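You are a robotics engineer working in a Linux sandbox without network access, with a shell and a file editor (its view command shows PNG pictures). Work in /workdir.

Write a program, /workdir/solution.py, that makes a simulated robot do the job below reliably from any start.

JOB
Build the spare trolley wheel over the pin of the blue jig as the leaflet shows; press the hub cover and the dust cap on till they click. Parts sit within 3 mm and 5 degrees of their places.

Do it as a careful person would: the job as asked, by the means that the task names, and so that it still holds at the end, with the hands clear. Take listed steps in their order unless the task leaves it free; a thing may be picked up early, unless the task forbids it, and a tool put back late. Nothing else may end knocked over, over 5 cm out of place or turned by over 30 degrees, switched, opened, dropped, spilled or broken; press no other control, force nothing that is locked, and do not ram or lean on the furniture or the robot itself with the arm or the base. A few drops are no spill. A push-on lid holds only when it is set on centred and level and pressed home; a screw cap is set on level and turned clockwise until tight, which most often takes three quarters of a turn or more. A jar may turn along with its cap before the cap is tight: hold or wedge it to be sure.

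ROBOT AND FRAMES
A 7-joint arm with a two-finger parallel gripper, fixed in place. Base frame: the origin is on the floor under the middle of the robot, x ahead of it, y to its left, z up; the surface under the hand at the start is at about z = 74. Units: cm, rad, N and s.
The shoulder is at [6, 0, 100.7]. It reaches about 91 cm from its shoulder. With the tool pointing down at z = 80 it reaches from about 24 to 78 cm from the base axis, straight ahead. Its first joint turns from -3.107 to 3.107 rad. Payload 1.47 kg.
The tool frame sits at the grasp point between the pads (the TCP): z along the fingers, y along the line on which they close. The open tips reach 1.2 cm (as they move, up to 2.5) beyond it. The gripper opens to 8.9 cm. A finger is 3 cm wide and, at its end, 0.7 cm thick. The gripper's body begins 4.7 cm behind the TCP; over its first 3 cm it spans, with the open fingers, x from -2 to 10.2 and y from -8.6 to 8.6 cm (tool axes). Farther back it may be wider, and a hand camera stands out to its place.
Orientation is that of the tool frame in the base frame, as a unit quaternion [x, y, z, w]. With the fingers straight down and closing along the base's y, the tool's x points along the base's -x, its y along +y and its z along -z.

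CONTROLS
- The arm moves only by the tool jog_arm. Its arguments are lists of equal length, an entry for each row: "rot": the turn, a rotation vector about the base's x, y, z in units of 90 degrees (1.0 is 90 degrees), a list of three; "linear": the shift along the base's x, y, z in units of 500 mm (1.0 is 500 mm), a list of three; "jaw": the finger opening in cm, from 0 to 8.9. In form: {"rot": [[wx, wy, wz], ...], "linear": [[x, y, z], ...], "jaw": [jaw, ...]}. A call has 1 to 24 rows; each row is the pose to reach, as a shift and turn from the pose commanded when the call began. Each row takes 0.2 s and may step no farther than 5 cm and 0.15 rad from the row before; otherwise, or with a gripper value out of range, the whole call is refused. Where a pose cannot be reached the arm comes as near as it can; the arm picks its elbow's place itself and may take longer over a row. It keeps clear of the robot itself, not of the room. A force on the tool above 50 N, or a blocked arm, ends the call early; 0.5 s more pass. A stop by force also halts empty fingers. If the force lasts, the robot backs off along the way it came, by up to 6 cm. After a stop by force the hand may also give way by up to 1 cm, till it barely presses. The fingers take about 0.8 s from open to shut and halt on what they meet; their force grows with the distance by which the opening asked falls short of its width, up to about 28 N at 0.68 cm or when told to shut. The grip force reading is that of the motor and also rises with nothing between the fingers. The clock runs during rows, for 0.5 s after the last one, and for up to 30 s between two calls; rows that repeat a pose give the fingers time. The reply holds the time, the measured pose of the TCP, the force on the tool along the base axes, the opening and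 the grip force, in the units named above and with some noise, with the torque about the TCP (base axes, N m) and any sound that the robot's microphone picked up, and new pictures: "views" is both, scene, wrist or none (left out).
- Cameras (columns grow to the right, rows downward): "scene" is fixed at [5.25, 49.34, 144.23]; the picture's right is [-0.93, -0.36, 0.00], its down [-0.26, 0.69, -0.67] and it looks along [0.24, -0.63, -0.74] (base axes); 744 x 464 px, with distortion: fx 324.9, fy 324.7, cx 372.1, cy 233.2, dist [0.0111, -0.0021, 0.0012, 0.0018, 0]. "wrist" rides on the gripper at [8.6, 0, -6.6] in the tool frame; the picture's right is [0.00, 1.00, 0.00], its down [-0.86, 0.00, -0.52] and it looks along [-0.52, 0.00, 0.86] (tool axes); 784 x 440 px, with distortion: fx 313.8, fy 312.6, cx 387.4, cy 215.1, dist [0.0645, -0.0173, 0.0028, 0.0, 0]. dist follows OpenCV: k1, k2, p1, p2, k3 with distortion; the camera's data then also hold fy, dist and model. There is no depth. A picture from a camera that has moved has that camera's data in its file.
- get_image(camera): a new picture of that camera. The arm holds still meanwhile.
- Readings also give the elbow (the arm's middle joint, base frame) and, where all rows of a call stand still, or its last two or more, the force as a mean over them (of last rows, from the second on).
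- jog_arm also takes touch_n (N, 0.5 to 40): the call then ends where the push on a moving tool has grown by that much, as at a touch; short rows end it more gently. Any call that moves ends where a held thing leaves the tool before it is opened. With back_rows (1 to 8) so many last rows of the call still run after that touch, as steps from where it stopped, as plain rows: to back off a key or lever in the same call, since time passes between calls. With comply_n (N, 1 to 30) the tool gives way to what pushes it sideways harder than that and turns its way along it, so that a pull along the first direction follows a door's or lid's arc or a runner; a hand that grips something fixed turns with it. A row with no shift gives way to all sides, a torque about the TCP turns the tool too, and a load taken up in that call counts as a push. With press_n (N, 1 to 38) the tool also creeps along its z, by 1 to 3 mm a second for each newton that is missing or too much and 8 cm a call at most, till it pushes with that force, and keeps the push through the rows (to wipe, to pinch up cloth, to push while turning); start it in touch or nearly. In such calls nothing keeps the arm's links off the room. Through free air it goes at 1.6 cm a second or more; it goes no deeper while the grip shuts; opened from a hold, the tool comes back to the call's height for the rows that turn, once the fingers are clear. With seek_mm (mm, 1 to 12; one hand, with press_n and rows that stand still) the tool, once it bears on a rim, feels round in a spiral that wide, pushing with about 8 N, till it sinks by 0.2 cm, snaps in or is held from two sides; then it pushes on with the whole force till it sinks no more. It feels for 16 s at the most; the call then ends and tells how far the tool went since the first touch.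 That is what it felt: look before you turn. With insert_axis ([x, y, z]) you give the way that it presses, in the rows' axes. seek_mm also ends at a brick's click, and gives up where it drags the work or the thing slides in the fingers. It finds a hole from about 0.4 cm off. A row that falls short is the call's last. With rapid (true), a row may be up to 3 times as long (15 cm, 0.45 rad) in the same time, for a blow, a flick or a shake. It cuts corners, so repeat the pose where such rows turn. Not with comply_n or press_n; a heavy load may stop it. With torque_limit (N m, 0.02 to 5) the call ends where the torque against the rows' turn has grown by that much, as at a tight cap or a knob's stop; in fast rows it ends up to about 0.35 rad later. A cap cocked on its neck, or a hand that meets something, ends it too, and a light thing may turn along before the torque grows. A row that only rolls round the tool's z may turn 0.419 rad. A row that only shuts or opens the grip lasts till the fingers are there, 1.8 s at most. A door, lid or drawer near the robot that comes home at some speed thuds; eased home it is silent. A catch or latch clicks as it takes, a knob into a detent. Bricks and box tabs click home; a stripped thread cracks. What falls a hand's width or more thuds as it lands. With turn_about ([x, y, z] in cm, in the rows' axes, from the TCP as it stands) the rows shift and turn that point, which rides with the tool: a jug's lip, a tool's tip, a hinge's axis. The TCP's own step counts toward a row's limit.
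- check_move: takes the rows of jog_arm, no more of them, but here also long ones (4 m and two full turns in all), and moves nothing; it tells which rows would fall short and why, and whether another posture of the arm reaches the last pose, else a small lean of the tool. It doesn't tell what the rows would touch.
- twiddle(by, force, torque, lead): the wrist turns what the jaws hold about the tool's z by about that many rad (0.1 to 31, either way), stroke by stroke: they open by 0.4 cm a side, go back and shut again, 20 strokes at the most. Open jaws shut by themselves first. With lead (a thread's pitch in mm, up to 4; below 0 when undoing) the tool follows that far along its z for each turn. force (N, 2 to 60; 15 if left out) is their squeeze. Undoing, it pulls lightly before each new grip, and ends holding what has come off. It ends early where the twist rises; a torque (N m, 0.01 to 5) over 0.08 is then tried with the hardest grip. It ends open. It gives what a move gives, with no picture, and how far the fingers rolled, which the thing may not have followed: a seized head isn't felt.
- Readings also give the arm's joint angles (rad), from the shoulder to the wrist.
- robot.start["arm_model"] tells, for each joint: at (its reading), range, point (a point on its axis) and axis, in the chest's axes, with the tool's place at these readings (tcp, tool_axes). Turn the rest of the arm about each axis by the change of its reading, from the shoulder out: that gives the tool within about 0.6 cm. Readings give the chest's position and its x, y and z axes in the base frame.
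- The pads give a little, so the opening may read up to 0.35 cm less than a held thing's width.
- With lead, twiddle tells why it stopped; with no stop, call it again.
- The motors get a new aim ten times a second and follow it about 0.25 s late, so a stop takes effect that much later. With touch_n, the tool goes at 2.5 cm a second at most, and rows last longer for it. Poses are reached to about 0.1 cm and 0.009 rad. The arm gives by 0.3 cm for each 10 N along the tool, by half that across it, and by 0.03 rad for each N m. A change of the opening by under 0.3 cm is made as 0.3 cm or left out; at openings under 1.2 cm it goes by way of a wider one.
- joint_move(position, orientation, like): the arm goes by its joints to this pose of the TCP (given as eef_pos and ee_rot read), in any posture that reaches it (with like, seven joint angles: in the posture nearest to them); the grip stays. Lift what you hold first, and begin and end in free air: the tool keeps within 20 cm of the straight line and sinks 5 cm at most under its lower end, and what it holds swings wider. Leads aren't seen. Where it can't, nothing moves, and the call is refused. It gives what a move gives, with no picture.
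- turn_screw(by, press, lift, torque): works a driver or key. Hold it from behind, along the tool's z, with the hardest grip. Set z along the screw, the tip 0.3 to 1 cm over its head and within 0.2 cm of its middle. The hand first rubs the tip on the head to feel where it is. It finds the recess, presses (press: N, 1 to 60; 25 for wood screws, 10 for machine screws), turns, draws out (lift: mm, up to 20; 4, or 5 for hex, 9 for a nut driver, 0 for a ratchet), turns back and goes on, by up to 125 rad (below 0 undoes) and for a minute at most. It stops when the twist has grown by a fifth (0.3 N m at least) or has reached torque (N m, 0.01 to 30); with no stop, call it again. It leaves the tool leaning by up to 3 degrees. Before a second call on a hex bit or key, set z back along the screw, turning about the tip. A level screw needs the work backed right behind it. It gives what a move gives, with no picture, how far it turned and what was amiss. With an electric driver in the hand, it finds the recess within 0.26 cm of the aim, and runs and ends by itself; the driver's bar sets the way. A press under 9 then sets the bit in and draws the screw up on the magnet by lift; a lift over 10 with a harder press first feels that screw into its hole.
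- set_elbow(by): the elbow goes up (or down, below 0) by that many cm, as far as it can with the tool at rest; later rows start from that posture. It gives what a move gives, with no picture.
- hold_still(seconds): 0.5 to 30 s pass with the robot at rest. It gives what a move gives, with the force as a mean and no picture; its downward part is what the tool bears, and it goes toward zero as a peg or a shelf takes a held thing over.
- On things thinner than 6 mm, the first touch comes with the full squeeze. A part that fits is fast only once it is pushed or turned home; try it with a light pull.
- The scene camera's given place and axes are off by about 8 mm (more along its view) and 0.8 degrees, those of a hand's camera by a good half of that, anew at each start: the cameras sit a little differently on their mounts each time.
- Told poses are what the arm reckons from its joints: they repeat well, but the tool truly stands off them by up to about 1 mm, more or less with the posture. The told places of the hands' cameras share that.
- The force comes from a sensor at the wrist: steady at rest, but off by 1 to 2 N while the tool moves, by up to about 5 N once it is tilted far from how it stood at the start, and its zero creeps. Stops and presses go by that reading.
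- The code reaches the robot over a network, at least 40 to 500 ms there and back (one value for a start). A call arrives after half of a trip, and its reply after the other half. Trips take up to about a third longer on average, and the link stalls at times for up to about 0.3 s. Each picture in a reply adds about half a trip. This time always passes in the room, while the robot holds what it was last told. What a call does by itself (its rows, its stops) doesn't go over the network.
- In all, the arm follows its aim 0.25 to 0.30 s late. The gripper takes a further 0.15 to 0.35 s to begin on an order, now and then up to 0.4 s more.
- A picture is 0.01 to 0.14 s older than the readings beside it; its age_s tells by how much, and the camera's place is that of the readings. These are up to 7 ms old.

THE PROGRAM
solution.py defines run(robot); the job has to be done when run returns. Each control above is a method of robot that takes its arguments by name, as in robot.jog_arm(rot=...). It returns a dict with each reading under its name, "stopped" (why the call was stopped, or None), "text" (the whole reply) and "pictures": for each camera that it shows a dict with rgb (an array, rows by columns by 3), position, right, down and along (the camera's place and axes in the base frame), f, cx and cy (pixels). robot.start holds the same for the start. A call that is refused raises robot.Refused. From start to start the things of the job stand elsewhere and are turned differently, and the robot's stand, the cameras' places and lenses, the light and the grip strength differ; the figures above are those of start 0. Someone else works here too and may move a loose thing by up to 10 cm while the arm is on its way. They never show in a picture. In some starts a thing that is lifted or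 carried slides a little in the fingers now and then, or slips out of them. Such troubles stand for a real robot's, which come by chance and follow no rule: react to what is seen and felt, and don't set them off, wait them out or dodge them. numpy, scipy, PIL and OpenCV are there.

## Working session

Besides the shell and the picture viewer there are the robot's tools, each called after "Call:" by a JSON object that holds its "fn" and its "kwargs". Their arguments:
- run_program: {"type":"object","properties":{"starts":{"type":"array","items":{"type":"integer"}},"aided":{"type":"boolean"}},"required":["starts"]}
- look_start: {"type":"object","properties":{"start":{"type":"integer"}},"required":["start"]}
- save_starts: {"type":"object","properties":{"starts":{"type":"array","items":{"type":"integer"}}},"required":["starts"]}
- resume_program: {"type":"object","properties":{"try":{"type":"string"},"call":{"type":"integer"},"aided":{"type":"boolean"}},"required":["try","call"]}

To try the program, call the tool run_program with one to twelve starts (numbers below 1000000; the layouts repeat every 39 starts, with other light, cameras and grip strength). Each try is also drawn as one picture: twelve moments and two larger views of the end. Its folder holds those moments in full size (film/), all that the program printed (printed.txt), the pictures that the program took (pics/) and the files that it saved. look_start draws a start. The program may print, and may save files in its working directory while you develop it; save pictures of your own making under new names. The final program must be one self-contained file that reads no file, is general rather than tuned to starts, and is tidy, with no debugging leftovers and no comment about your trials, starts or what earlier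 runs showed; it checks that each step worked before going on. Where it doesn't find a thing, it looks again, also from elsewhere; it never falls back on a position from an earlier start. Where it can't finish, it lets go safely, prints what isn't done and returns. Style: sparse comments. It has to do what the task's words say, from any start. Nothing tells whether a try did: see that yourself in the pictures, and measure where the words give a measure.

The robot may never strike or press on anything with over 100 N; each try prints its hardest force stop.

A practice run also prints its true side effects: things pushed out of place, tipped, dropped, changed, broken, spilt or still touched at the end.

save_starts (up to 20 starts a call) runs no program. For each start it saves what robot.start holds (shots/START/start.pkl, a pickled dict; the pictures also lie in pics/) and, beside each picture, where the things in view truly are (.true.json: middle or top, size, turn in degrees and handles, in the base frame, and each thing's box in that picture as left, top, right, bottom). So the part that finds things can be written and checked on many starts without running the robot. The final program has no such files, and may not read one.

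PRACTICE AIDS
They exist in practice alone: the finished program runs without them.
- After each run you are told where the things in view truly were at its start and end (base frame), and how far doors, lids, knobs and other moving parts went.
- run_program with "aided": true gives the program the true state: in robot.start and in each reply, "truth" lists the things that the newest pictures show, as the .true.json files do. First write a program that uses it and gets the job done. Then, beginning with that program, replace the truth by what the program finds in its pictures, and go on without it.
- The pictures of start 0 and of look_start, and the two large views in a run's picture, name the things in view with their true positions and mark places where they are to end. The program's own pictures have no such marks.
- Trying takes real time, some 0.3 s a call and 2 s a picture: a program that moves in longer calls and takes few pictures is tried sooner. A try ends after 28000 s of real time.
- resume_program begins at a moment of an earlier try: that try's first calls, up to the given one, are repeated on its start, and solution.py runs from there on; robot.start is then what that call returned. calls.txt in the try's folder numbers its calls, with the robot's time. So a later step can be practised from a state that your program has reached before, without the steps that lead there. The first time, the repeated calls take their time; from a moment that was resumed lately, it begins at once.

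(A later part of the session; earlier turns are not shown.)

View /tmp/chk/sheet409.png

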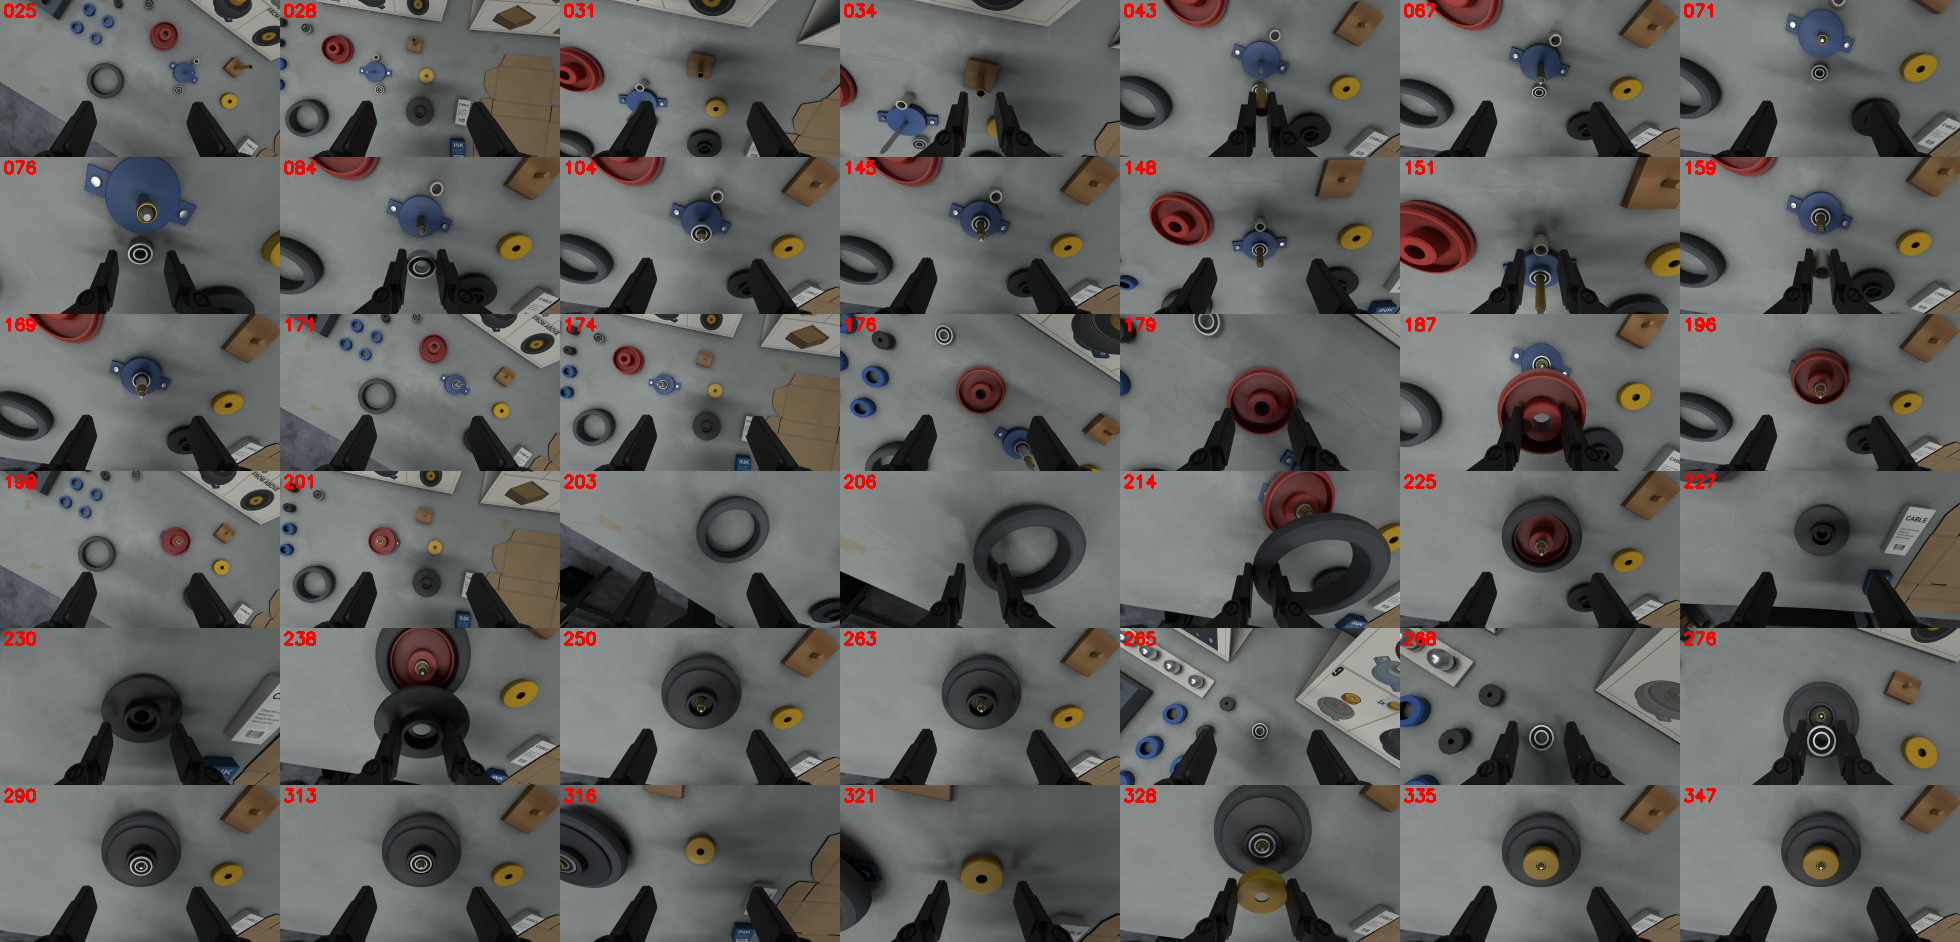

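View /tmp/chk/sheet410.png

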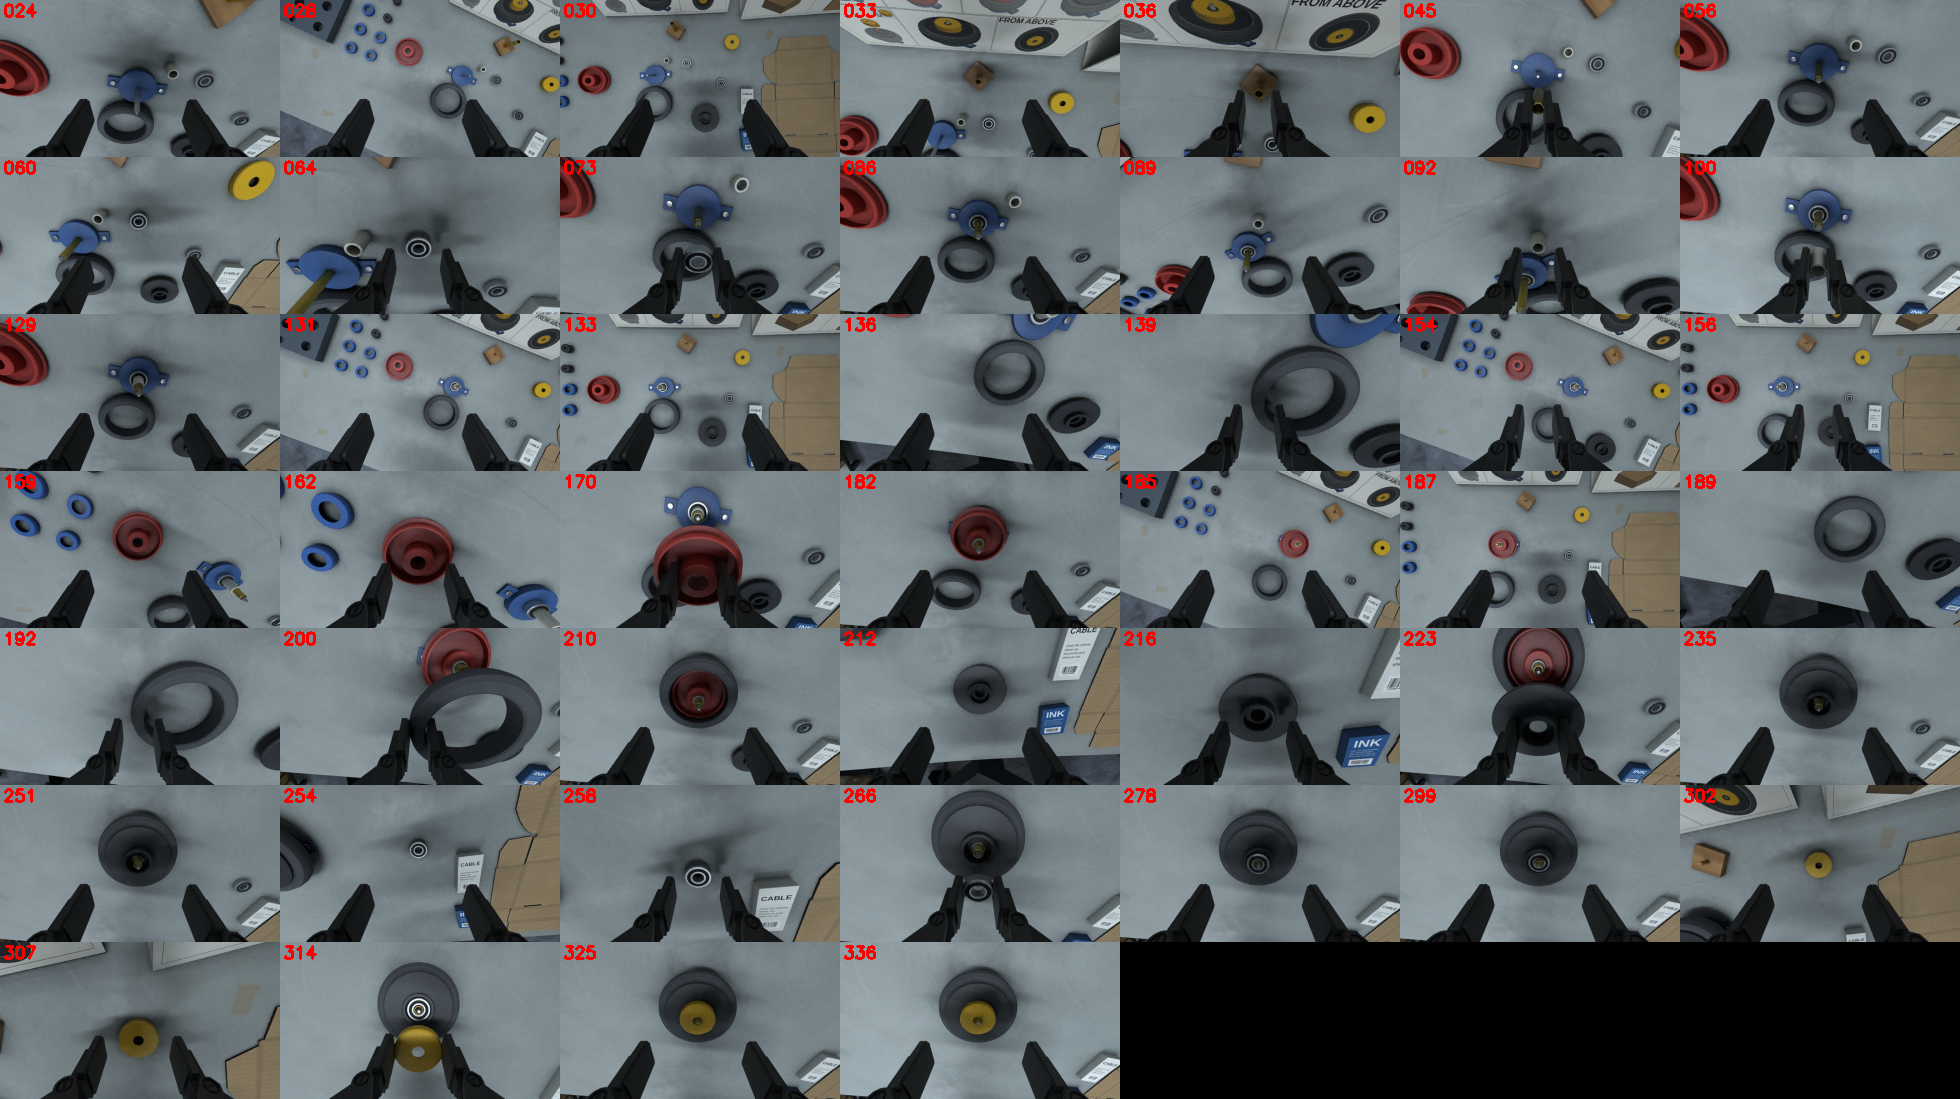

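View /tmp/chk/sheet411.png

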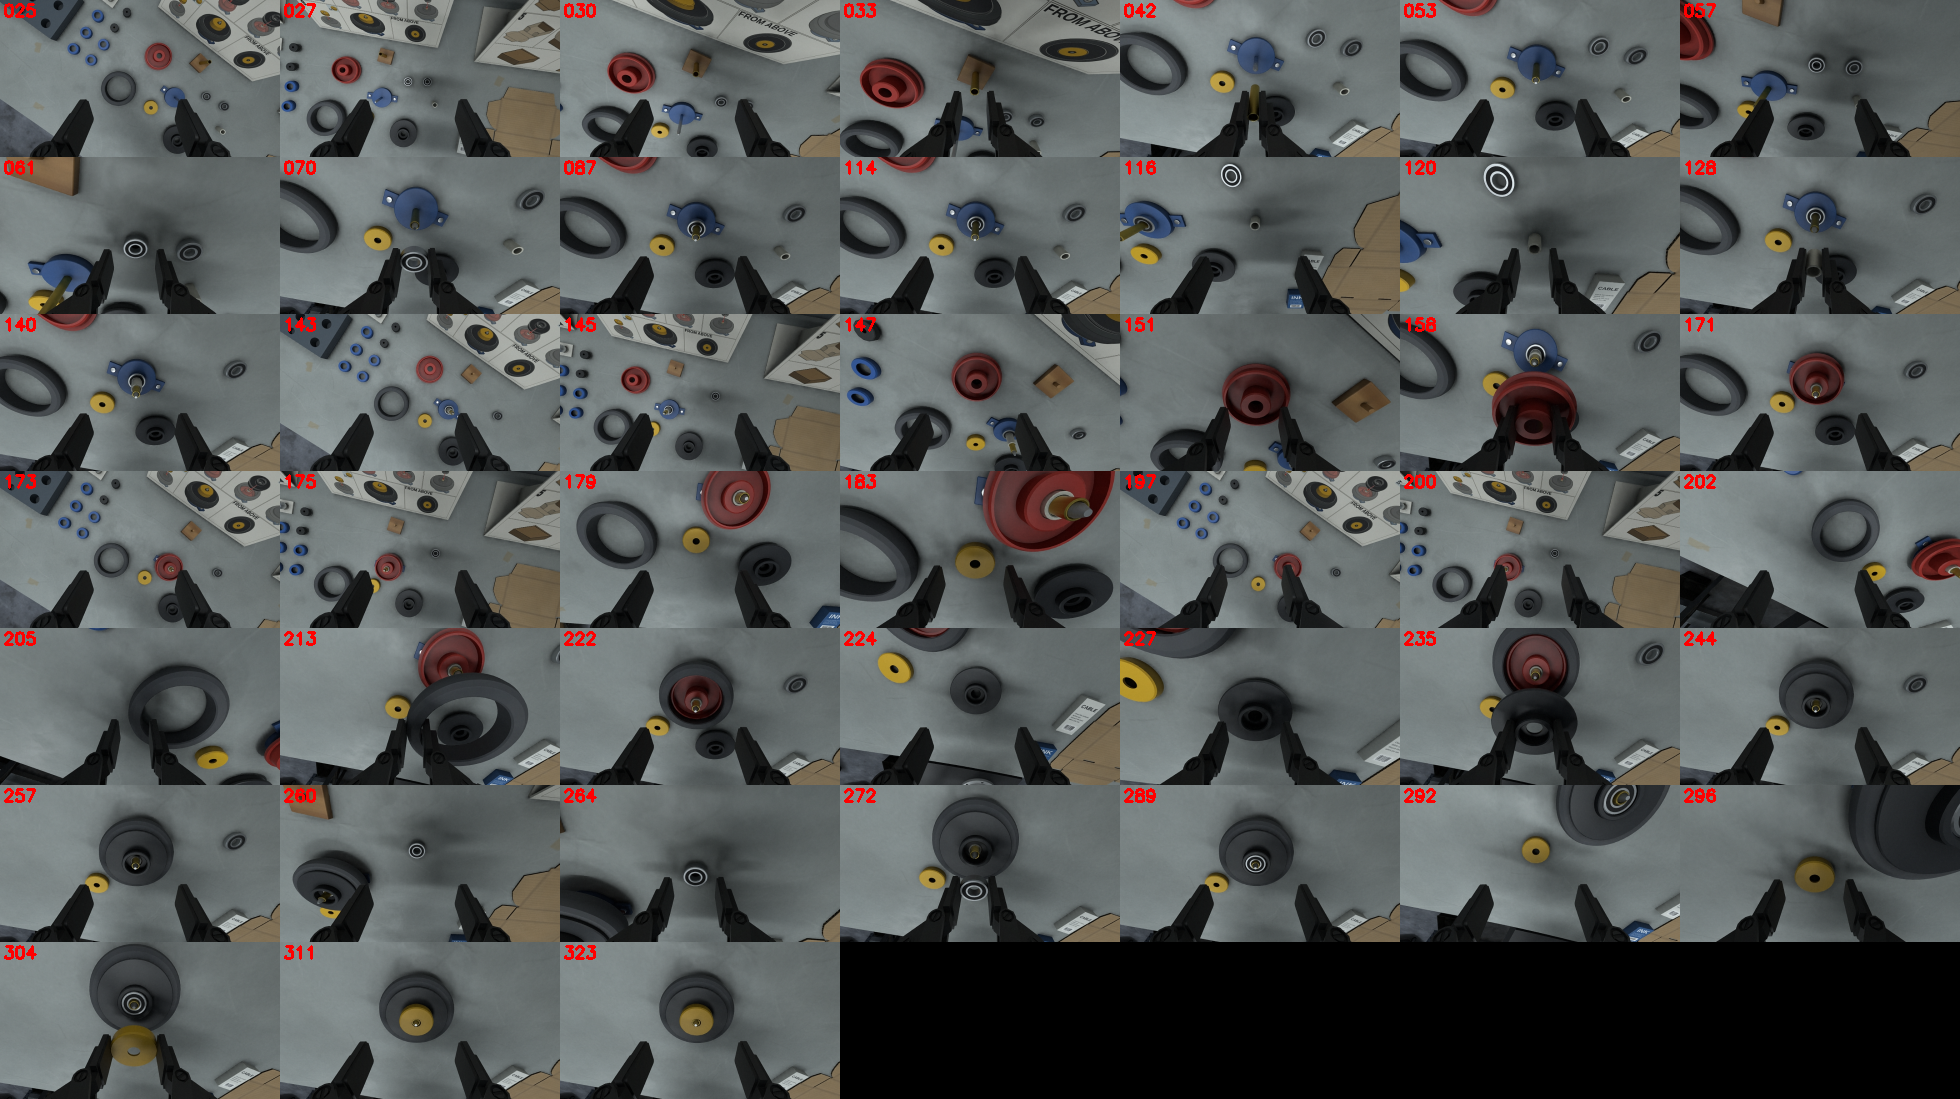

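Call:
{"fn": "run_program", "kwargs": {"starts": [412,413,414,415,416,417,418,419,420,421,422,423]}}

```text
start 412: the program ran to its end; ended at 447 s after 261 calls; force stops 0; side effects: none; picture: runs/050_start412/film.png
truly, at the start (base frame, cm): axle sleeve middle [68.6, -8.5, 77.7], turned -104.0 degrees; ball bearing middle [62.4, 32.0, 74.5], turned -158.0 degrees; spacer tube middle [74.4, -20.9, 75.3], turned 154.0 degrees; hub dish middle [64.1, 19.0, 75.5], turned 82.0 degrees; wheel tyre middle [49.2, 28.2, 75.2], turned 90.0 degrees; ball bearing middle [58.7, -2.7, 74.5], turned -31.0 degrees; hub cover middle [52.7, -13.3, 75.3], turned 59.0 degrees; dust cap middle [49.2, 8.7, 74.6], turned -77.0 degrees; retaining ring middle [53.0, 38.3, 74.6], turned 90.0 degrees; retaining ring middle [60.2, 38.0, 74.6], turned 90.0 degrees; retaining ring middle [52.5, 45.5, 74.6], turned 90.0 degrees; retaining ring middle [59.8, 45.3, 74.6], turned 90.0 degrees; thumb nut middle [67.2, 38.2, 74.8], turned 90.0 degrees; retaining ring middle [67.0, 45.4, 74.6], turned 90.0 degrees; thumb nut middle [74.0, 37.8, 74.8], turned 90.0 degrees; steel ball middle [74.5, 45.3, 75.9], turned 90.0 degrees
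truly, at the end (base frame, cm): axle sleeve middle [60.5, 6.1, 77.8], turned -87.0 degrees; wheel tyre middle [60.5, 6.0, 77.1], turned 63.0 degrees; hub cover middle [60.5, 6.0, 78.5], turned 82.0 degrees; dust cap middle [60.5, 6.0, 79.6], turned -94.0 degrees; peg block middle [68.6, -8.5, 75.3], turned -104.0 degrees; wheel leaflet middle [91.4, 9.0, 87.3], turned -90.0 degrees; retaining ring middle [60.2, 38.0, 74.6], turned 90.0 degrees; thumb nut middle [67.2, 38.2, 74.8], turned 90.0 degrees; retaining ring middle [53.0, 38.3, 74.6], turned 90.0 degrees; cable carton middle [49.5, -25.8, 74.8], turned -93.0 degrees; thumb nut middle [74.0, 37.8, 74.8], turned 90.0 degrees
truly, parts that move: flat brown box left back ear turns from 90 (shut) to 0 (open) degrees: 0 at the start, 0 to 0 on the way, 0 at the end; flat brown box left lid wing turns from 90 (shut) to 0 (open) degrees: 0 at the start, 0 to 0 on the way, 0 at the end; flat brown box left side turns from 90 (shut) to 0 (open) degrees: 0 at the start, 0 to 0 on the way, 0 at the end; flat brown box left front ear turns from 90 (shut) to 0 (open) degrees: -0 at the start, -0 to -0 on the way, -0 at the end; flat brown box lid flap turns from 90 (shut) to 0 (open) degrees: 0 at the start, 0 to 0 on the way, 0 at the end; flat brown box lid turns from 90 (shut) to 0 (open) degrees: -0 at the start, -0 to -0 on the way, -0 at the end; flat brown box back wall turns from 90 (shut) to 0 (open) degrees: -0 at the start, -0 to -0 on the way, -0 at the end
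The wheel is built.

start 413: the program ran to its end; ended at 507 s after 281 calls; force stops 0; side effects: none; picture: runs/050_start413/film.png
truly, at the start (base frame, cm): axle sleeve middle [74.8, 4.0, 77.7], turned -60.0 degrees; ball bearing middle [55.9, 22.7, 74.5], turned 8.0 degrees; spacer tube middle [60.0, 13.4, 75.3], turned -158.0 degrees; hub dish middle [77.3, 39.0, 75.5], turned -115.0 degrees; wheel tyre middle [55.9, 40.8, 75.2], turned 106.0 degrees; ball bearing middle [71.5, 15.1, 74.5], turned 137.0 degrees; hub cover middle [51.9, 9.1, 75.3], turned 96.0 degrees; dust cap middle [73.8, 27.1, 74.6], turned 64.0 degrees; ink carton middle [41.0, -10.6, 74.9], turned -86.0 degrees
truly, at the end (base frame, cm): axle sleeve middle [65.5, 21.0, 77.8], turned -41.0 degrees; wheel tyre middle [65.4, 21.0, 77.1], turned 87.0 degrees; hub cover middle [65.4, 21.0, 78.5], turned 105.0 degrees; dust cap middle [65.4, 21.0, 79.6], turned 58.0 degrees; peg block middle [74.8, 4.0, 75.3], turned -60.0 degrees; wheel leaflet middle [96.5, 24.4, 87.3], turned -92.0 degrees; retaining ring middle [65.2, 53.0, 74.6], turned 90.0 degrees; thumb nut middle [72.2, 53.2, 74.8], turned 90.0 degrees; retaining ring middle [58.0, 53.3, 74.6], turned 90.0 degrees; cable carton middle [54.5, -10.8, 74.8], turned -93.0 degrees; thumb nut middle [79.0, 52.8, 74.8], turned 90.0 degrees
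truly, parts that move: flat brown box left back ear turns from 90 (shut) to 0 (open) degrees: 0 at the start, 0 to 0 on the way, 0 at the end; flat brown box left lid wing turns from 90 (shut) to 0 (open) degrees: 0 at the start, 0 to 0 on the way, 0 at the end; flat brown box left side turns from 90 (shut) to 0 (open) degrees: 0 at the start, 0 to 0 on the way, 0 at the end; flat brown box left front ear turns from 90 (shut) to 0 (open) degrees: -0 at the start, -0 to -0 on the way, -0 at the end; flat brown box lid flap turns from 90 (shut) to 0 (open) degrees: 0 at the start, 0 to 0 on the way, 0 at the end; flat brown box lid turns from 90 (shut) to 0 (open) degrees: -0 at the start, -0 to -0 on the way, -0 at the end
The wheel is built.

start 414: the program ran to its end; ended at 514 s after 284 calls; force stops 0; side effects: none; picture: runs/050_start414/film.png
truly, at the start (base frame, cm): axle sleeve middle [78.2, -0.4, 77.7], turned -60.0 degrees; ball bearing middle [75.6, 6.6, 74.5], turned 107.0 degrees; spacer tube middle [75.8, 22.4, 75.3], turned 121.0 degrees; hub dish middle [69.8, 31.9, 75.5], turned 64.0 degrees; wheel tyre middle [54.2, 32.1, 75.2], turned 179.0 degrees; ball bearing middle [72.9, 13.2, 74.5], turned 152.0 degrees; hub cover middle [58.7, 0.5, 75.3], turned -13.0 degrees; dust cap middle [67.8, -14.7, 74.6], turned -129.0 degrees; ink carton middle [41.0, -15.6, 74.9], turned -86.0 degrees; cable carton middle [54.5, -15.8, 74.8], turned -93.0 degrees; flat brown box left side middle [47.8, -23.8, 74.1], turned to 0.0 degrees (shut 90.0, open 0.0); flat brown box left front ear middle [38.6, -23.8, 74.1], turned to -0.0 degrees (shut 90.0, open 0.0); flat brown box left back ear middle [57.0, -23.8, 74.1], turned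 to 0.0 degrees (shut 90.0, open 0.0); flat brown box middle [47.8, -36.0, 74.1], turned -90.0 degrees; flat brown box front wall middle [38.7, -36.0, 74.1], turned to -0.0 degrees (shut 90.0, open 0.0); flat brown box wall top middle [35.8, -36.0, 74.1], turned to -0.0 degrees (shut 90.0, open 0.0)
truly, at the end (base frame, cm): axle sleeve middle [65.5, 16.0, 77.8], turned -46.0 degrees; wheel tyre middle [65.4, 16.1, 77.1], turned 161.0 degrees; hub cover middle [65.4, 16.0, 78.5], turned 0.0 degrees; dust cap middle [65.4, 16.0, 79.6], turned -107.0 degrees; peg block middle [78.2, -0.4, 75.3], turned -60.0 degrees; wheel leaflet middle [96.0, 9.9, 87.3], turned -92.0 degrees; retaining ring middle [65.2, 48.0, 74.6], turned 90.0 degrees; thumb nut middle [72.2, 48.2, 74.8], turned 90.0 degrees; retaining ring middle [58.0, 48.3, 74.6], turned 90.0 degrees; cable carton middle [54.5, -15.8, 74.8], turned -93.0 degrees; thumb nut middle [79.0, 47.8, 74.8], turned 90.0 degrees
truly, parts that move: flat brown box left side turns from 90 (shut) to 0 (open) degrees: 0 at the start, 0 to 0 on the way, 0 at the end; flat brown box left front ear turns from 90 (shut) to 0 (open) degrees: -0 at the start, -0 to -0 on the way, -0 at the end; flat brown box left back ear turns from 90 (shut) to 0 (open) degrees: 0 at the start, 0 to 0 on the way, 0 at the end; flat brown box front wall turns from 90 (shut) to 0 (open) degrees: -0 at the start, -0 to -0 on the way, -0 at the end; flat brown box wall top turns from 90 (shut) to 0 (open) degrees: -0 at the start, -0 to -0 on the way, -0 at the end; flat brown box left lid wing turns from 90 (shut) to 0 (open) degrees: 0 at the start, 0 to 0 on the way, 0 at the end; flat brown box lid flap turns from 90 (shut) to 0 (open)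 degrees: 0 at the start, 0 to 0 on the way, 0 at the end; flat brown box lid turns from 90 (shut) to 0 (open) degrees: -0 at the start, -0 to -0 on the way, -0 at the end
The wheel is built.

start 415: the program ran to its end; ended at 571 s after 318 calls; force stops 0; side effects: none; picture: runs/050_start415/film.png
truly, at the start (base frame, cm): axle sleeve middle [68.7, -5.3, 77.7], turned -70.0 degrees; ball bearing middle [51.0, 6.8, 74.5], turned -81.0 degrees; spacer tube middle [44.7, 2.8, 75.3], turned 171.0 degrees; hub dish middle [57.6, 27.2, 75.5], turned 42.0 degrees; wheel tyre middle [39.0, 23.9, 75.2], turned 18.0 degrees; ball bearing middle [56.8, -14.1, 74.5], turned -60.0 degrees; hub cover middle [55.6, -4.7, 75.3], turned 173.0 degrees; dust cap middle [40.9, 10.5, 74.6], turned 53.0 degrees; flat brown box left back ear middle [47.0, -28.8, 74.1], turned to 0.0 degrees (shut 90.0, open 0.0); cable carton middle [44.5, -20.8, 74.8], turned -93.0 degrees; flat brown box left side middle [37.8, -28.8, 74.1], turned to 0.0 degrees (shut 90.0, open 0.0); flat brown box left lid wing middle [56.0, -29.9, 74.1], turned to 0.0 degrees (shut 90.0, open 0.0); flat brown box back wall middle [47.0, -41.0, 74.1], turned to -0.0 degrees (shut 90.0, open 0.0); flat brown box middle [37.8, -41.0, 74.1], turned -90.0 degrees; ink carton middle [31.0, -20.6, 74.9], turned -86.0 degrees; flat brown box lid middle [55.7, -41.0, 74.1], turned to -0.0 degrees (shut 90.0, open 0.0)
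truly, at the end (base frame, cm): axle sleeve middle [55.5, 11.0, 77.7], turned -48.0 degrees; ball bearing middle [55.4, 11.0, 79.4], turned -67.0 degrees; wheel tyre middle [55.4, 11.0, 77.1], turned -4.0 degrees; hub cover middle [55.4, 11.0, 78.5], turned -169.0 degrees; dust cap middle [55.4, 11.0, 79.6], turned 44.0 degrees; peg block middle [68.7, -5.3, 75.3], turned -70.0 degrees; wheel leaflet middle [86.2, 14.7, 87.3], turned -93.0 degrees; retaining ring middle [55.2, 43.0, 74.6], turned 90.0 degrees; thumb nut middle [62.2, 43.2, 74.8], turned 90.0 degrees; retaining ring middle [48.0, 43.3, 74.6], turned 90.0 degrees; cable carton middle [44.5, -20.8, 74.8], turned -93.0 degrees; thumb nut middle [69.0, 42.8, 74.8], turned 90.0 degrees
truly, parts that move: flat brown box left back ear turns from 90 (shut) to 0 (open) degrees: 0 at the start, 0 to 0 on the way, 0 at the end; flat brown box left side turns from 90 (shut) to 0 (open) degrees: 0 at the start, 0 to 0 on the way, 0 at the end; flat brown box left lid wing turns from 90 (shut) to 0 (open) degrees: 0 at the start, 0 to 0 on the way, 0 at the end; flat brown box back wall turns from 90 (shut) to 0 (open) degrees: -0 at the start, -0 to -0 on the way, -0 at the end; flat brown box lid turns from 90 (shut) to 0 (open) degrees: -0 at the start, -0 to -0 on the way, -0 at the end; flat brown box left front ear turns from 90 (shut) to 0 (open) degrees: -0 at the start, -0 to -0 on the way, -0 at the end; flat brown box lid flap turns from 90 (shut) to 0 (open) degrees: 0 at the start, 0 to 0 on the way, 0 at the end
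The wheel is built.

start 416: the program ran to its end; ended at 583 s after 321 calls; force stops 0; side effects: none; picture: runs/050_start416/film.png
truly, at the start (base frame, cm): axle sleeve middle [59.0, -3.1, 77.7], turned -97.0 degrees; ball bearing middle [68.9, 15.4, 74.5], turned -1.0 degrees; spacer tube middle [63.1, 12.4, 75.3], turned -137.0 degrees; hub dish middle [59.2, 30.3, 75.5], turned -86.0 degrees; wheel tyre middle [36.3, 25.1, 75.2], turned -142.0 degrees; ball bearing middle [76.5, 35.5, 74.5], turned -20.0 degrees; hub cover middle [46.6, 7.1, 75.3], turned -97.0 degrees; dust cap middle [59.9, -14.4, 74.6], turned -9.0 degrees; flat brown box left side middle [37.8, -28.8, 74.1], turned to 0.0 degrees (shut 90.0, open 0.0); cable carton middle [44.5, -20.8, 74.8], turned -93.0 degrees; ink carton middle [31.0, -20.6, 74.9], turned -86.0 degrees; flat brown box left back ear middle [47.0, -28.8, 74.1], turned to 0.0 degrees (shut 90.0, open 0.0); flat brown box left front ear middle [28.6, -28.8, 74.1], turned to -0.0 degrees (shut 90.0, open 0.0); flat brown box middle [37.8, -41.0, 74.1], turned -90.0 degrees; flat brown box back wall middle [47.0, -41.0, 74.1], turned to -0.0 degrees (shut 90.0, open 0.0); flat brown box left lid wing middle [56.0, -29.9, 74.1], turned to 0.0 degrees (shut 90.0, open 0.0)
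truly, at the end (base frame, cm): axle sleeve middle [55.5, 11.0, 77.8], turned -74.0 degrees; wheel tyre middle [55.4, 11.0, 77.1], turned -170.0 degrees; ball bearing middle [55.5, 11.0, 79.4], turned -2.0 degrees; hub cover middle [55.4, 11.0, 78.5], turned -98.0 degrees; dust cap middle [55.4, 11.0, 79.6], turned 21.0 degrees; peg block middle [59.0, -3.1, 75.3], turned -97.0 degrees; wheel leaflet middle [85.1, 10.3, 87.3], turned -89.0 degrees; retaining ring middle [55.2, 43.0, 74.6], turned 90.0 degrees; thumb nut middle [62.2, 43.2, 74.8], turned 90.0 degrees; retaining ring middle [48.0, 43.3, 74.6], turned 90.0 degrees; cable carton middle [44.5, -20.8, 74.8], turned -93.0 degrees; thumb nut middle [69.0, 42.8, 74.8], turned 90.0 degrees
truly, parts that move: flat brown box left side turns from 90 (shut) to 0 (open) degrees: 0 at the start, 0 to 0 on the way, 0 at the end; flat brown box left back ear turns from 90 (shut) to 0 (open) degrees: 0 at the start, 0 to 0 on the way, 0 at the end; flat brown box left front ear turns from 90 (shut) to 0 (open) degrees: -0 at the start, -0 to -0 on the way, -0 at the end; flat brown box back wall turns from 90 (shut) to 0 (open) degrees: -0 at the start, -0 to -0 on the way, -0 at the end; flat brown box left lid wing turns from 90 (shut) to 0 (open) degrees: 0 at the start, 0 to 0 on the way, 0 at the end; flat brown box lid turns from 90 (shut) to 0 (open) degrees: -0 at the start, -0 to -0 on the way, -0 at the end; flat brown box lid flap turns from 90 (shut) to 0 (open) degrees: 0 at the start, 0 to 0 on the way, 0 at the end
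The wheel is built.

start 417: the program ran to its end; ended at 492 s after 254 calls; force stops 0; side effects: none; picture: runs/050_start417/film.png
truly, at the start (base frame, cm): axle sleeve middle [65.7, 10.4, 77.7], turned -56.0 degrees; ball bearing middle [58.1, 2.5, 74.5], turned -48.0 degrees; spacer tube middle [56.2, -6.4, 75.3], turned 20.0 degrees; hub dish middle [65.1, 26.9, 75.5], turned -51.0 degrees; wheel tyre middle [42.3, 29.3, 75.2], turned -165.0 degrees; ball bearing middle [70.2, 39.8, 74.5], turned -29.0 degrees; hub cover middle [44.5, 5.1, 75.3], turned 101.0 degrees; dust cap middle [70.1, -8.8, 74.6], turned 180.0 degrees; cable carton middle [44.5, -15.8, 74.8], turned -93.0 degrees; flat brown box left side middle [37.8, -23.8, 74.1], turned to 0.0 degrees (shut 90.0, open 0.0); flat brown box left back ear middle [47.0, -23.9, 74.1], turned to 0.0 degrees (shut 90.0, open 0.0); ink carton middle [31.0, -15.6, 74.9], turned -86.0 degrees; flat brown box left front ear middle [28.6, -23.8, 74.1], turned to -0.0 degrees (shut 90.0, open 0.0); flat brown box middle [37.8, -36.0, 74.1], turned -90.0 degrees; flat brown box back wall middle [47.0, -36.0, 74.1], turned to -0.0 degrees (shut 90.0, open 0.0); flat brown box left lid wing middle [56.0, -24.9, 74.1], turned to 0.0 degrees (shut 90.0, open 0.0)
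truly, at the end (base frame, cm): axle sleeve middle [55.5, 16.0, 77.8], turned -48.0 degrees; wheel tyre middle [55.5, 16.0, 77.1], turned 174.0 degrees; hub cover middle [55.5, 16.0, 78.5], turned 112.0 degrees; dust cap middle [55.5, 16.0, 79.6], turned 171.0 degrees; peg block middle [65.7, 10.4, 75.3], turned -56.0 degrees; wheel leaflet middle [85.7, 19.3, 87.3], turned -94.0 degrees; retaining ring middle [55.2, 48.0, 74.6], turned 90.0 degrees; thumb nut middle [62.2, 48.2, 74.8], turned 90.0 degrees; retaining ring middle [48.0, 48.3, 74.6], turned 90.0 degrees; cable carton middle [44.5, -15.8, 74.8], turned -93.0 degrees; thumb nut middle [69.0, 47.8, 74.8], turned 90.0 degrees
truly, parts that move: flat brown box left side turns from 90 (shut) to 0 (open) degrees: 0 at the start, 0 to 0 on the way, 0 at the end; flat brown box left back ear turns from 90 (shut) to 0 (open) degrees: 0 at the start, 0 to 0 on the way, 0 at the end; flat brown box left front ear turns from 90 (shut) to 0 (open) degrees: -0 at the start, -0 to -0 on the way, -0 at the end; flat brown box back wall turns from 90 (shut) to 0 (open) degrees: -0 at the start, -0 to -0 on the way, -0 at the end; flat brown box left lid wing turns from 90 (shut) to 0 (open) degrees: 0 at the start, 0 to 0 on the way, 0 at the end; flat brown box lid turns from 90 (shut) to 0 (open) degrees: -0 at the start, -0 to -0 on the way, -0 at the end; flat brown box lid flap turns from 90 (shut) to 0 (open) degrees: 0 at the start, 0 to 0 on the way, 0 at the end
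The wheel is built.

start 418: the program ran to its end; ended at 500 s after 306 calls; force stops 0; side effects: none; picture: runs/050_start418/film.png
truly, at the start (base frame, cm): axle sleeve middle [67.7, -12.6, 77.7], turned -67.0 degrees; ball bearing middle [63.2, 20.2, 74.5], turned 47.0 degrees; spacer tube middle [65.1, -5.6, 75.3], turned 35.0 degrees; hub dish middle [76.4, 9.1, 75.5], turned 180.0 degrees; wheel tyre middle [49.6, 16.4, 75.2], turned 151.0 degrees; ball bearing middle [74.0, -23.5, 74.5], turned -171.0 degrees; hub cover middle [55.5, -0.1, 75.3], turned 77.0 degrees; dust cap middle [77.0, -12.6, 74.6], turned 152.0 degrees
truly, at the end (base frame, cm): axle sleeve middle [55.0, 11.3, 74.6], turned -13.0 degrees; wheel tyre middle [65.4, 6.0, 77.1], turned 136.0 degrees; ball bearing middle [65.4, 6.0, 79.3], turned -151.0 degrees; hub cover middle [65.4, 6.0, 78.5], turned 85.0 degrees; dust cap middle [65.4, 6.0, 79.6], turned 169.0 degrees; peg block middle [67.7, -12.6, 75.3], turned -67.0 degrees; wheel leaflet middle [96.4, 6.0, 87.3], turned -90.0 degrees; retaining ring middle [65.2, 38.0, 74.6], turned 90.0 degrees; thumb nut middle [72.2, 38.2, 74.8], turned 90.0 degrees; retaining ring middle [58.0, 38.3, 74.6], turned 90.0 degrees; cable carton middle [54.5, -25.8, 74.8], turned -93.0 degrees; thumb nut middle [79.0, 37.8, 74.8], turned 90.0 degrees
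truly, parts that move: flat brown box left back ear turns from 90 (shut) to 0 (open) degrees: 0 at the start, 0 to 0 on the way, 0 at the end; flat brown box left lid wing turns from 90 (shut) to 0 (open) degrees: 0 at the start, 0 to 0 on the way, 0 at the end; flat brown box left side turns from 90 (shut) to 0 (open) degrees: 0 at the start, 0 to 0 on the way, 0 at the end; flat brown box left front ear turns from 90 (shut) to 0 (open) degrees: -0 at the start, -0 to -0 on the way, -0 at the end; flat brown box lid turns from 90 (shut) to 0 (open) degrees: -0 at the start, -0 to -0 on the way, -0 at the end; flat brown box lid flap turns from 90 (shut) to 0 (open) degrees: 0 at the start, 0 to 0 on the way, 0 at the end; flat brown box back wall turns from 90 (shut) to 0 (open) degrees: -0 at the start, -0 to -0 on the way, -0 at the end
The wheel is built.

start 419: the program ran to its end; ended at 549 s after 350 calls; force stops 0; side effects: none; picture: runs/050_start419/film.png
truly, at the start (base frame, cm): axle sleeve middle [63.0, 10.3, 77.7], turned -76.0 degrees; ball bearing middle [42.0, 26.6, 74.5], turned -2.0 degrees; spacer tube middle [61.2, 4.5, 75.3], turned -118.0 degrees; hub dish middle [63.5, 28.7, 75.5], turned -99.0 degrees; wheel tyre middle [52.8, 44.0, 75.2], turned -106.0 degrees; ball bearing middle [49.0, 28.5, 74.5], turned -87.0 degrees; hub cover middle [42.6, 11.6, 75.3], turned 8.0 degrees; dust cap middle [57.6, -2.0, 74.6], turned -114.0 degrees; cable carton middle [44.5, -5.8, 74.8], turned -93.0 degrees; ink carton middle [31.0, -5.6, 74.9], turned -86.0 degrees; flat brown box left back ear middle [47.0, -13.8, 74.1], turned to 0.0 degrees (shut 90.0, open 0.0); flat brown box left side middle [37.8, -13.8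, 74.1], turned to 0.0 degrees (shut 90.0, open 0.0); flat brown box left lid wing middle [56.0, -14.9, 74.1], turned to 0.0 degrees (shut 90.0, open 0.0); flat brown box left front ear middle [28.6, -13.8, 74.1], turned to -0.0 degrees (shut 90.0, open 0.0); peg block middle [63.0, 10.3, 75.3], turned -76.0 degrees; flat brown box back wall middle [47.0, -26.0, 74.1], turned to -0.0 degrees (shut 90.0, open 0.0)
truly, at the end (base frame, cm): axle sleeve middle [55.5, 26.0, 77.8], turned -19.0 degrees; wheel tyre middle [55.4, 26.0, 77.1], turned -121.0 degrees; hub cover middle [55.5, 25.9, 78.5], turned 19.0 degrees; dust cap middle [55.5, 25.9, 79.6], turned -84.0 degrees; peg block middle [63.0, 10.3, 75.3], turned -76.0 degrees; wheel leaflet middle [85.8, 31.5, 87.3], turned -92.0 degrees; retaining ring middle [55.2, 58.0, 74.6], turned 90.0 degrees; thumb nut middle [62.2, 58.2, 74.8], turned 90.0 degrees; retaining ring middle [48.0, 58.3, 74.6], turned 90.0 degrees; cable carton middle [44.5, -5.8, 74.8], turned -93.0 degrees; thumb nut middle [69.0, 57.8, 74.8], turned 90.0 degrees
truly, parts that move: flat brown box left back ear turns from 90 (shut) to 0 (open) degrees: 0 at the start, 0 to 0 on the way, 0 at the end; flat brown box left side turns from 90 (shut) to 0 (open) degrees: 0 at the start, 0 to 0 on the way, 0 at the end; flat brown box left lid wing turns from 90 (shut) to 0 (open) degrees: 0 at the start, 0 to 0 on the way, 0 at the end; flat brown box left front ear turns from 90 (shut) to 0 (open) degrees: -0 at the start, -0 to -0 on the way, -0 at the end; flat brown box back wall turns from 90 (shut) to 0 (open) degrees: -0 at the start, -0 to -0 on the way, -0 at the end; flat brown box lid turns from 90 (shut) to 0 (open) degrees: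 -0 at the start, -0 to -0 on the way, -0 at the end; flat brown box lid flap turns from 90 (shut) to 0 (open) degrees: 0 at the start, 0 to 0 on the way, 0 at the end
The wheel is built.

start 420: the program ran to its end; ended at 569 s after 276 calls; force stops 0; side effects: none; picture: runs/050_start420/film.png
truly, at the start (base frame, cm): axle sleeve middle [75.9, 2.1, 77.7], turned -91.0 degrees; ball bearing middle [66.8, 21.4, 74.5], turned -3.0 degrees; spacer tube middle [76.0, 20.6, 75.3], turned -5.0 degrees; hub dish middle [74.6, 31.9, 75.5], turned -94.0 degrees; wheel tyre middle [52.8, 24.4, 75.2], turned -17.0 degrees; ball bearing middle [67.7, 1.3, 74.5], turned -72.0 degrees; hub cover middle [51.9, 0.2, 75.3], turned -24.0 degrees; dust cap middle [63.5, -13.9, 74.6], turned 65.0 degrees; retaining ring middle [53.0, 43.3, 74.6], turned 90.0 degrees; retaining ring middle [60.2, 43.0, 74.6], turned 90.0 degrees
truly, at the end (base frame, cm): axle sleeve middle [60.5, 11.0, 77.7], turned -84.0 degrees; wheel tyre middle [60.4, 11.0, 77.1], turned -32.0 degrees; hub cover middle [60.4, 11.0, 78.5], turned -13.0 degrees; dust cap middle [60.4, 11.0, 79.6], turned 91.0 degrees; peg block middle [75.9, 2.1, 75.3], turned -91.0 degrees; wheel leaflet middle [91.7, 9.5, 87.3], turned -91.0 degrees; retaining ring middle [60.2, 43.0, 74.6], turned 90.0 degrees; thumb nut middle [67.2, 43.2, 74.8], turned 90.0 degrees; retaining ring middle [53.0, 43.3, 74.6], turned 90.0 degrees; cable carton middle [49.5, -20.8, 74.8], turned -93.0 degrees; thumb nut middle [74.0, 42.8, 74.8], turned 90.0 degrees
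truly, parts that move: flat brown box left back ear turns from 90 (shut) to 0 (open) degrees: 0 at the start, 0 to 0 on the way, 0 at the end; flat brown box left lid wing turns from 90 (shut) to 0 (open) degrees: 0 at the start, 0 to 0 on the way, 0 at the end; flat brown box left side turns from 90 (shut) to 0 (open) degrees: 0 at the start, 0 to 0 on the way, 0 at the end; flat brown box left front ear turns from 90 (shut) to 0 (open) degrees: -0 at the start, -0 to -0 on the way, -0 at the end; flat brown box lid turns from 90 (shut) to 0 (open) degrees: -0 at the start, -0 to -0 on the way, -0 at the end; flat brown box lid flap turns from 90 (shut) to 0 (open) degrees: 0 at the start, 0 to 0 on the way, 0 at the end
The wheel is built.

start 421: the program ran to its end; ended at 636 s after 372 calls; force stops 0; side effects: none; picture: runs/050_start421/film.png
truly, at the start (base frame, cm): axle sleeve middle [66.3, -6.9, 77.7], turned -117.0 degrees; ball bearing middle [67.6, 7.8, 74.5], turned 165.0 degrees; spacer tube middle [51.6, 11.4, 75.3], turned 142.0 degrees; hub dish middle [67.4, 21.6, 75.5], turned -109.0 degrees; wheel tyre middle [52.5, 23.5, 75.2], turned -90.0 degrees; ball bearing middle [37.7, 6.6, 74.5], turned -171.0 degrees; hub cover middle [47.1, -7.3, 75.3], turned -80.0 degrees; dust cap middle [47.3, 5.0, 74.6], turned 169.0 degrees; peg block middle [66.3, -6.9, 75.3], turned -117.0 degrees; retaining ring middle [48.0, 38.3, 74.6], turned 90.0 degrees; retaining ring middle [55.2, 38.0, 74.6], turned 90.0 degrees; thumb nut middle [62.2, 38.2, 74.8], turned 90.0 degrees
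truly, at the end (base frame, cm): axle sleeve middle [55.5, 6.0, 77.7], turned -99.0 degrees; wheel tyre middle [55.5, 6.1, 77.1], turned -109.0 degrees; hub cover middle [55.5, 6.0, 78.5], turned -61.0 degrees; dust cap middle [55.5, 6.0, 79.6], turned 161.0 degrees; peg block middle [66.4, -6.9, 75.3], turned -117.0 degrees; wheel leaflet middle [86.7, 11.5, 87.3], turned -91.0 degrees; retaining ring middle [55.2, 38.0, 74.6], turned 90.0 degrees; thumb nut middle [62.2, 38.2, 74.8], turned 90.0 degrees; retaining ring middle [48.0, 38.3, 74.6], turned 90.0 degrees; cable carton middle [44.5, -25.8, 74.8], turned -93.0 degrees; thumb nut middle [69.0, 37.8, 74.8], turned 90.0 degrees
truly, parts that move: flat brown box left back ear turns from 90 (shut) to 0 (open) degrees: 0 at the start, 0 to 0 on the way, 0 at the end; flat brown box left lid wing turns from 90 (shut) to 0 (open) degrees: 0 at the start, 0 to 0 on the way, 0 at the end; flat brown box left side turns from 90 (shut) to 0 (open) degrees: 0 at the start, 0 to 0 on the way, 0 at the end; flat brown box left front ear turns from 90 (shut) to 0 (open) degrees: -0 at the start, -0 to -0 on the way, -0 at the end; flat brown box lid flap turns from 90 (shut) to 0 (open) degrees: 0 at the start, 0 to 0 on the way, 0 at the end; flat brown box back wall turns from 90 (shut) to 0 (open) degrees: -0 at the start, -0 to -0 on the way, -0 at the end
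The wheel is built.

start 422: the program ran to its end; ended at 466 s after 264 calls; force stops 0; side effects: none; picture: runs/050_start422/film.png
truly, at the start (base frame, cm): axle sleeve middle [70.2, 8.0, 77.7], turned -66.0 degrees; ball bearing middle [69.1, -3.0, 74.5], turned -63.0 degrees; spacer tube middle [58.0, -11.7, 75.3], turned -174.0 degrees; hub dish middle [65.7, 24.7, 75.5], turned 146.0 degrees; wheel tyre middle [49.1, 37.2, 75.2], turned 12.0 degrees; ball bearing middle [50.9, -2.8, 74.5], turned -161.0 degrees; hub cover middle [39.0, 12.7, 75.3], turned -92.0 degrees; dust cap middle [62.2, 10.0, 74.6], turned 166.0 degrees; retaining ring middle [48.0, 53.3, 74.6], turned 90.0 degrees; retaining ring middle [55.2, 53.0, 74.6], turned 90.0 degrees; thumb nut middle [62.2, 53.2, 74.8], turned 90.0 degrees; retaining ring middle [47.5, 60.5, 74.6], turned 90.0 degrees; retaining ring middle [54.8, 60.3, 74.6], turned 90.0 degrees; peg block middle [70.2, 8.0, 75.3], turned -66.0 degrees; thumb nut middle [69.0, 52.8, 74.8], turned 90.0 degrees
truly, at the end (base frame, cm): axle sleeve middle [55.5, 21.0, 77.7], turned -52.0 degrees; wheel tyre middle [55.5, 21.0, 77.1], turned -4.0 degrees; hub cover middle [55.4, 21.0, 78.5], turned -89.0 degrees; dust cap middle [55.4, 21.0, 79.6], turned -169.0 degrees; peg block middle [70.2, 8.0, 75.3], turned -66.0 degrees; wheel leaflet middle [86.8, 17.7, 87.3], turned -89.0 degrees; retaining ring middle [55.2, 53.0, 74.6], turned 90.0 degrees; thumb nut middle [62.2, 53.2, 74.8], turned 90.0 degrees; retaining ring middle [48.0, 53.3, 74.6], turned 90.0 degrees; cable carton middle [44.5, -10.8, 74.8], turned -93.0 degrees; thumb nut middle [69.0, 52.8, 74.8], turned 90.0 degrees
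truly, parts that move: flat brown box left back ear turns from 90 (shut) to 0 (open) degrees: 0 at the start, 0 to 0 on the way, 0 at the end; flat brown box left lid wing turns from 90 (shut) to 0 (open) degrees: 0 at the start, 0 to 0 on the way, 0 at the end; flat brown box left side turns from 90 (shut) to 0 (open) degrees: 0 at the start, 0 to 0 on the way, 0 at the end; flat brown box lid turns from 90 (shut) to 0 (open) degrees: -0 at the start, -0 to -0 on the way, -0 at the end; flat brown box lid flap turns from 90 (shut) to 0 (open) degrees: 0 at the start, 0 to 0 on the way, 0 at the end; flat brown box back wall turns from 90 (shut) to 0 (open) degrees: -0 at the start, -0 to -0 on the way, -0 at the end; flat brown box left front ear turns from 90 (shut) to 0 (open) degrees: -0 at the start, -0 to -0 on the way, -0 at the end
The wheel is built.

start 423: the program ran to its end; ended at 415 s after 277 calls; force stops 0; side effects: none; picture: runs/050_start423/film.png
truly, at the start (base frame, cm): axle sleeve middle [70.1, 6.6, 77.7], turned -121.0 degrees; ball bearing middle [53.5, 9.2, 74.5], turned -141.0 degrees; spacer tube middle [59.5, 6.5, 75.3], turned 7.0 degrees; hub dish middle [70.6, 23.2, 75.5], turned -6.0 degrees; wheel tyre middle [43.7, 27.6, 75.2], turned -103.0 degrees; ball bearing middle [45.1, 10.9, 74.5], turned -147.0 degrees; hub cover middle [43.4, -3.3, 75.3], turned 30.0 degrees; dust cap middle [63.6, -1.8, 74.6], turned 113.0 degrees; retaining ring middle [53.0, 48.3, 74.6], turned 90.0 degrees; retaining ring middle [52.5, 55.5, 74.6], turned 90.0 degrees
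truly, at the end (base frame, cm): axle sleeve middle [60.5, 16.0, 77.7], turned -99.0 degrees; wheel tyre middle [60.5, 16.0, 77.1], turned -123.0 degrees; hub cover middle [60.5, 16.0, 78.5], turned 56.0 degrees; dust cap middle [60.5, 16.0, 79.6], turned 131.0 degrees; peg block middle [70.1, 6.6, 75.3], turned -121.0 degrees; wheel leaflet middle [90.0, 16.8, 87.3], turned -91.0 degrees; retaining ring middle [60.2, 48.0, 74.6], turned 90.0 degrees; thumb nut middle [67.2, 48.2, 74.8], turned 90.0 degrees; retaining ring middle [53.0, 48.3, 74.6], turned 90.0 degrees; cable carton middle [49.5, -15.8, 74.8], turned -93.0 degrees; thumb nut middle [74.0, 47.8, 74.8], turned 90.0 degrees
truly, parts that move: flat brown box left back ear turns from 90 (shut) to 0 (open) degrees: 0 at the start, 0 to 0 on the way, 0 at the end; flat brown box left lid wing turns from 90 (shut) to 0 (open) degrees: 0 at the start, 0 to 0 on the way, 0 at the end; flat brown box left side turns from 90 (shut) to 0 (open) degrees: 0 at the start, 0 to 0 on the way, 0 at the end; flat brown box left front ear turns from 90 (shut) to 0 (open) degrees: -0 at the start, -0 to -0 on the way, -0 at the end; flat brown box lid turns from 90 (shut) to 0 (open) degrees: -0 at the start, -0 to -0 on the way, -0 at the end
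The wheel is built.
```

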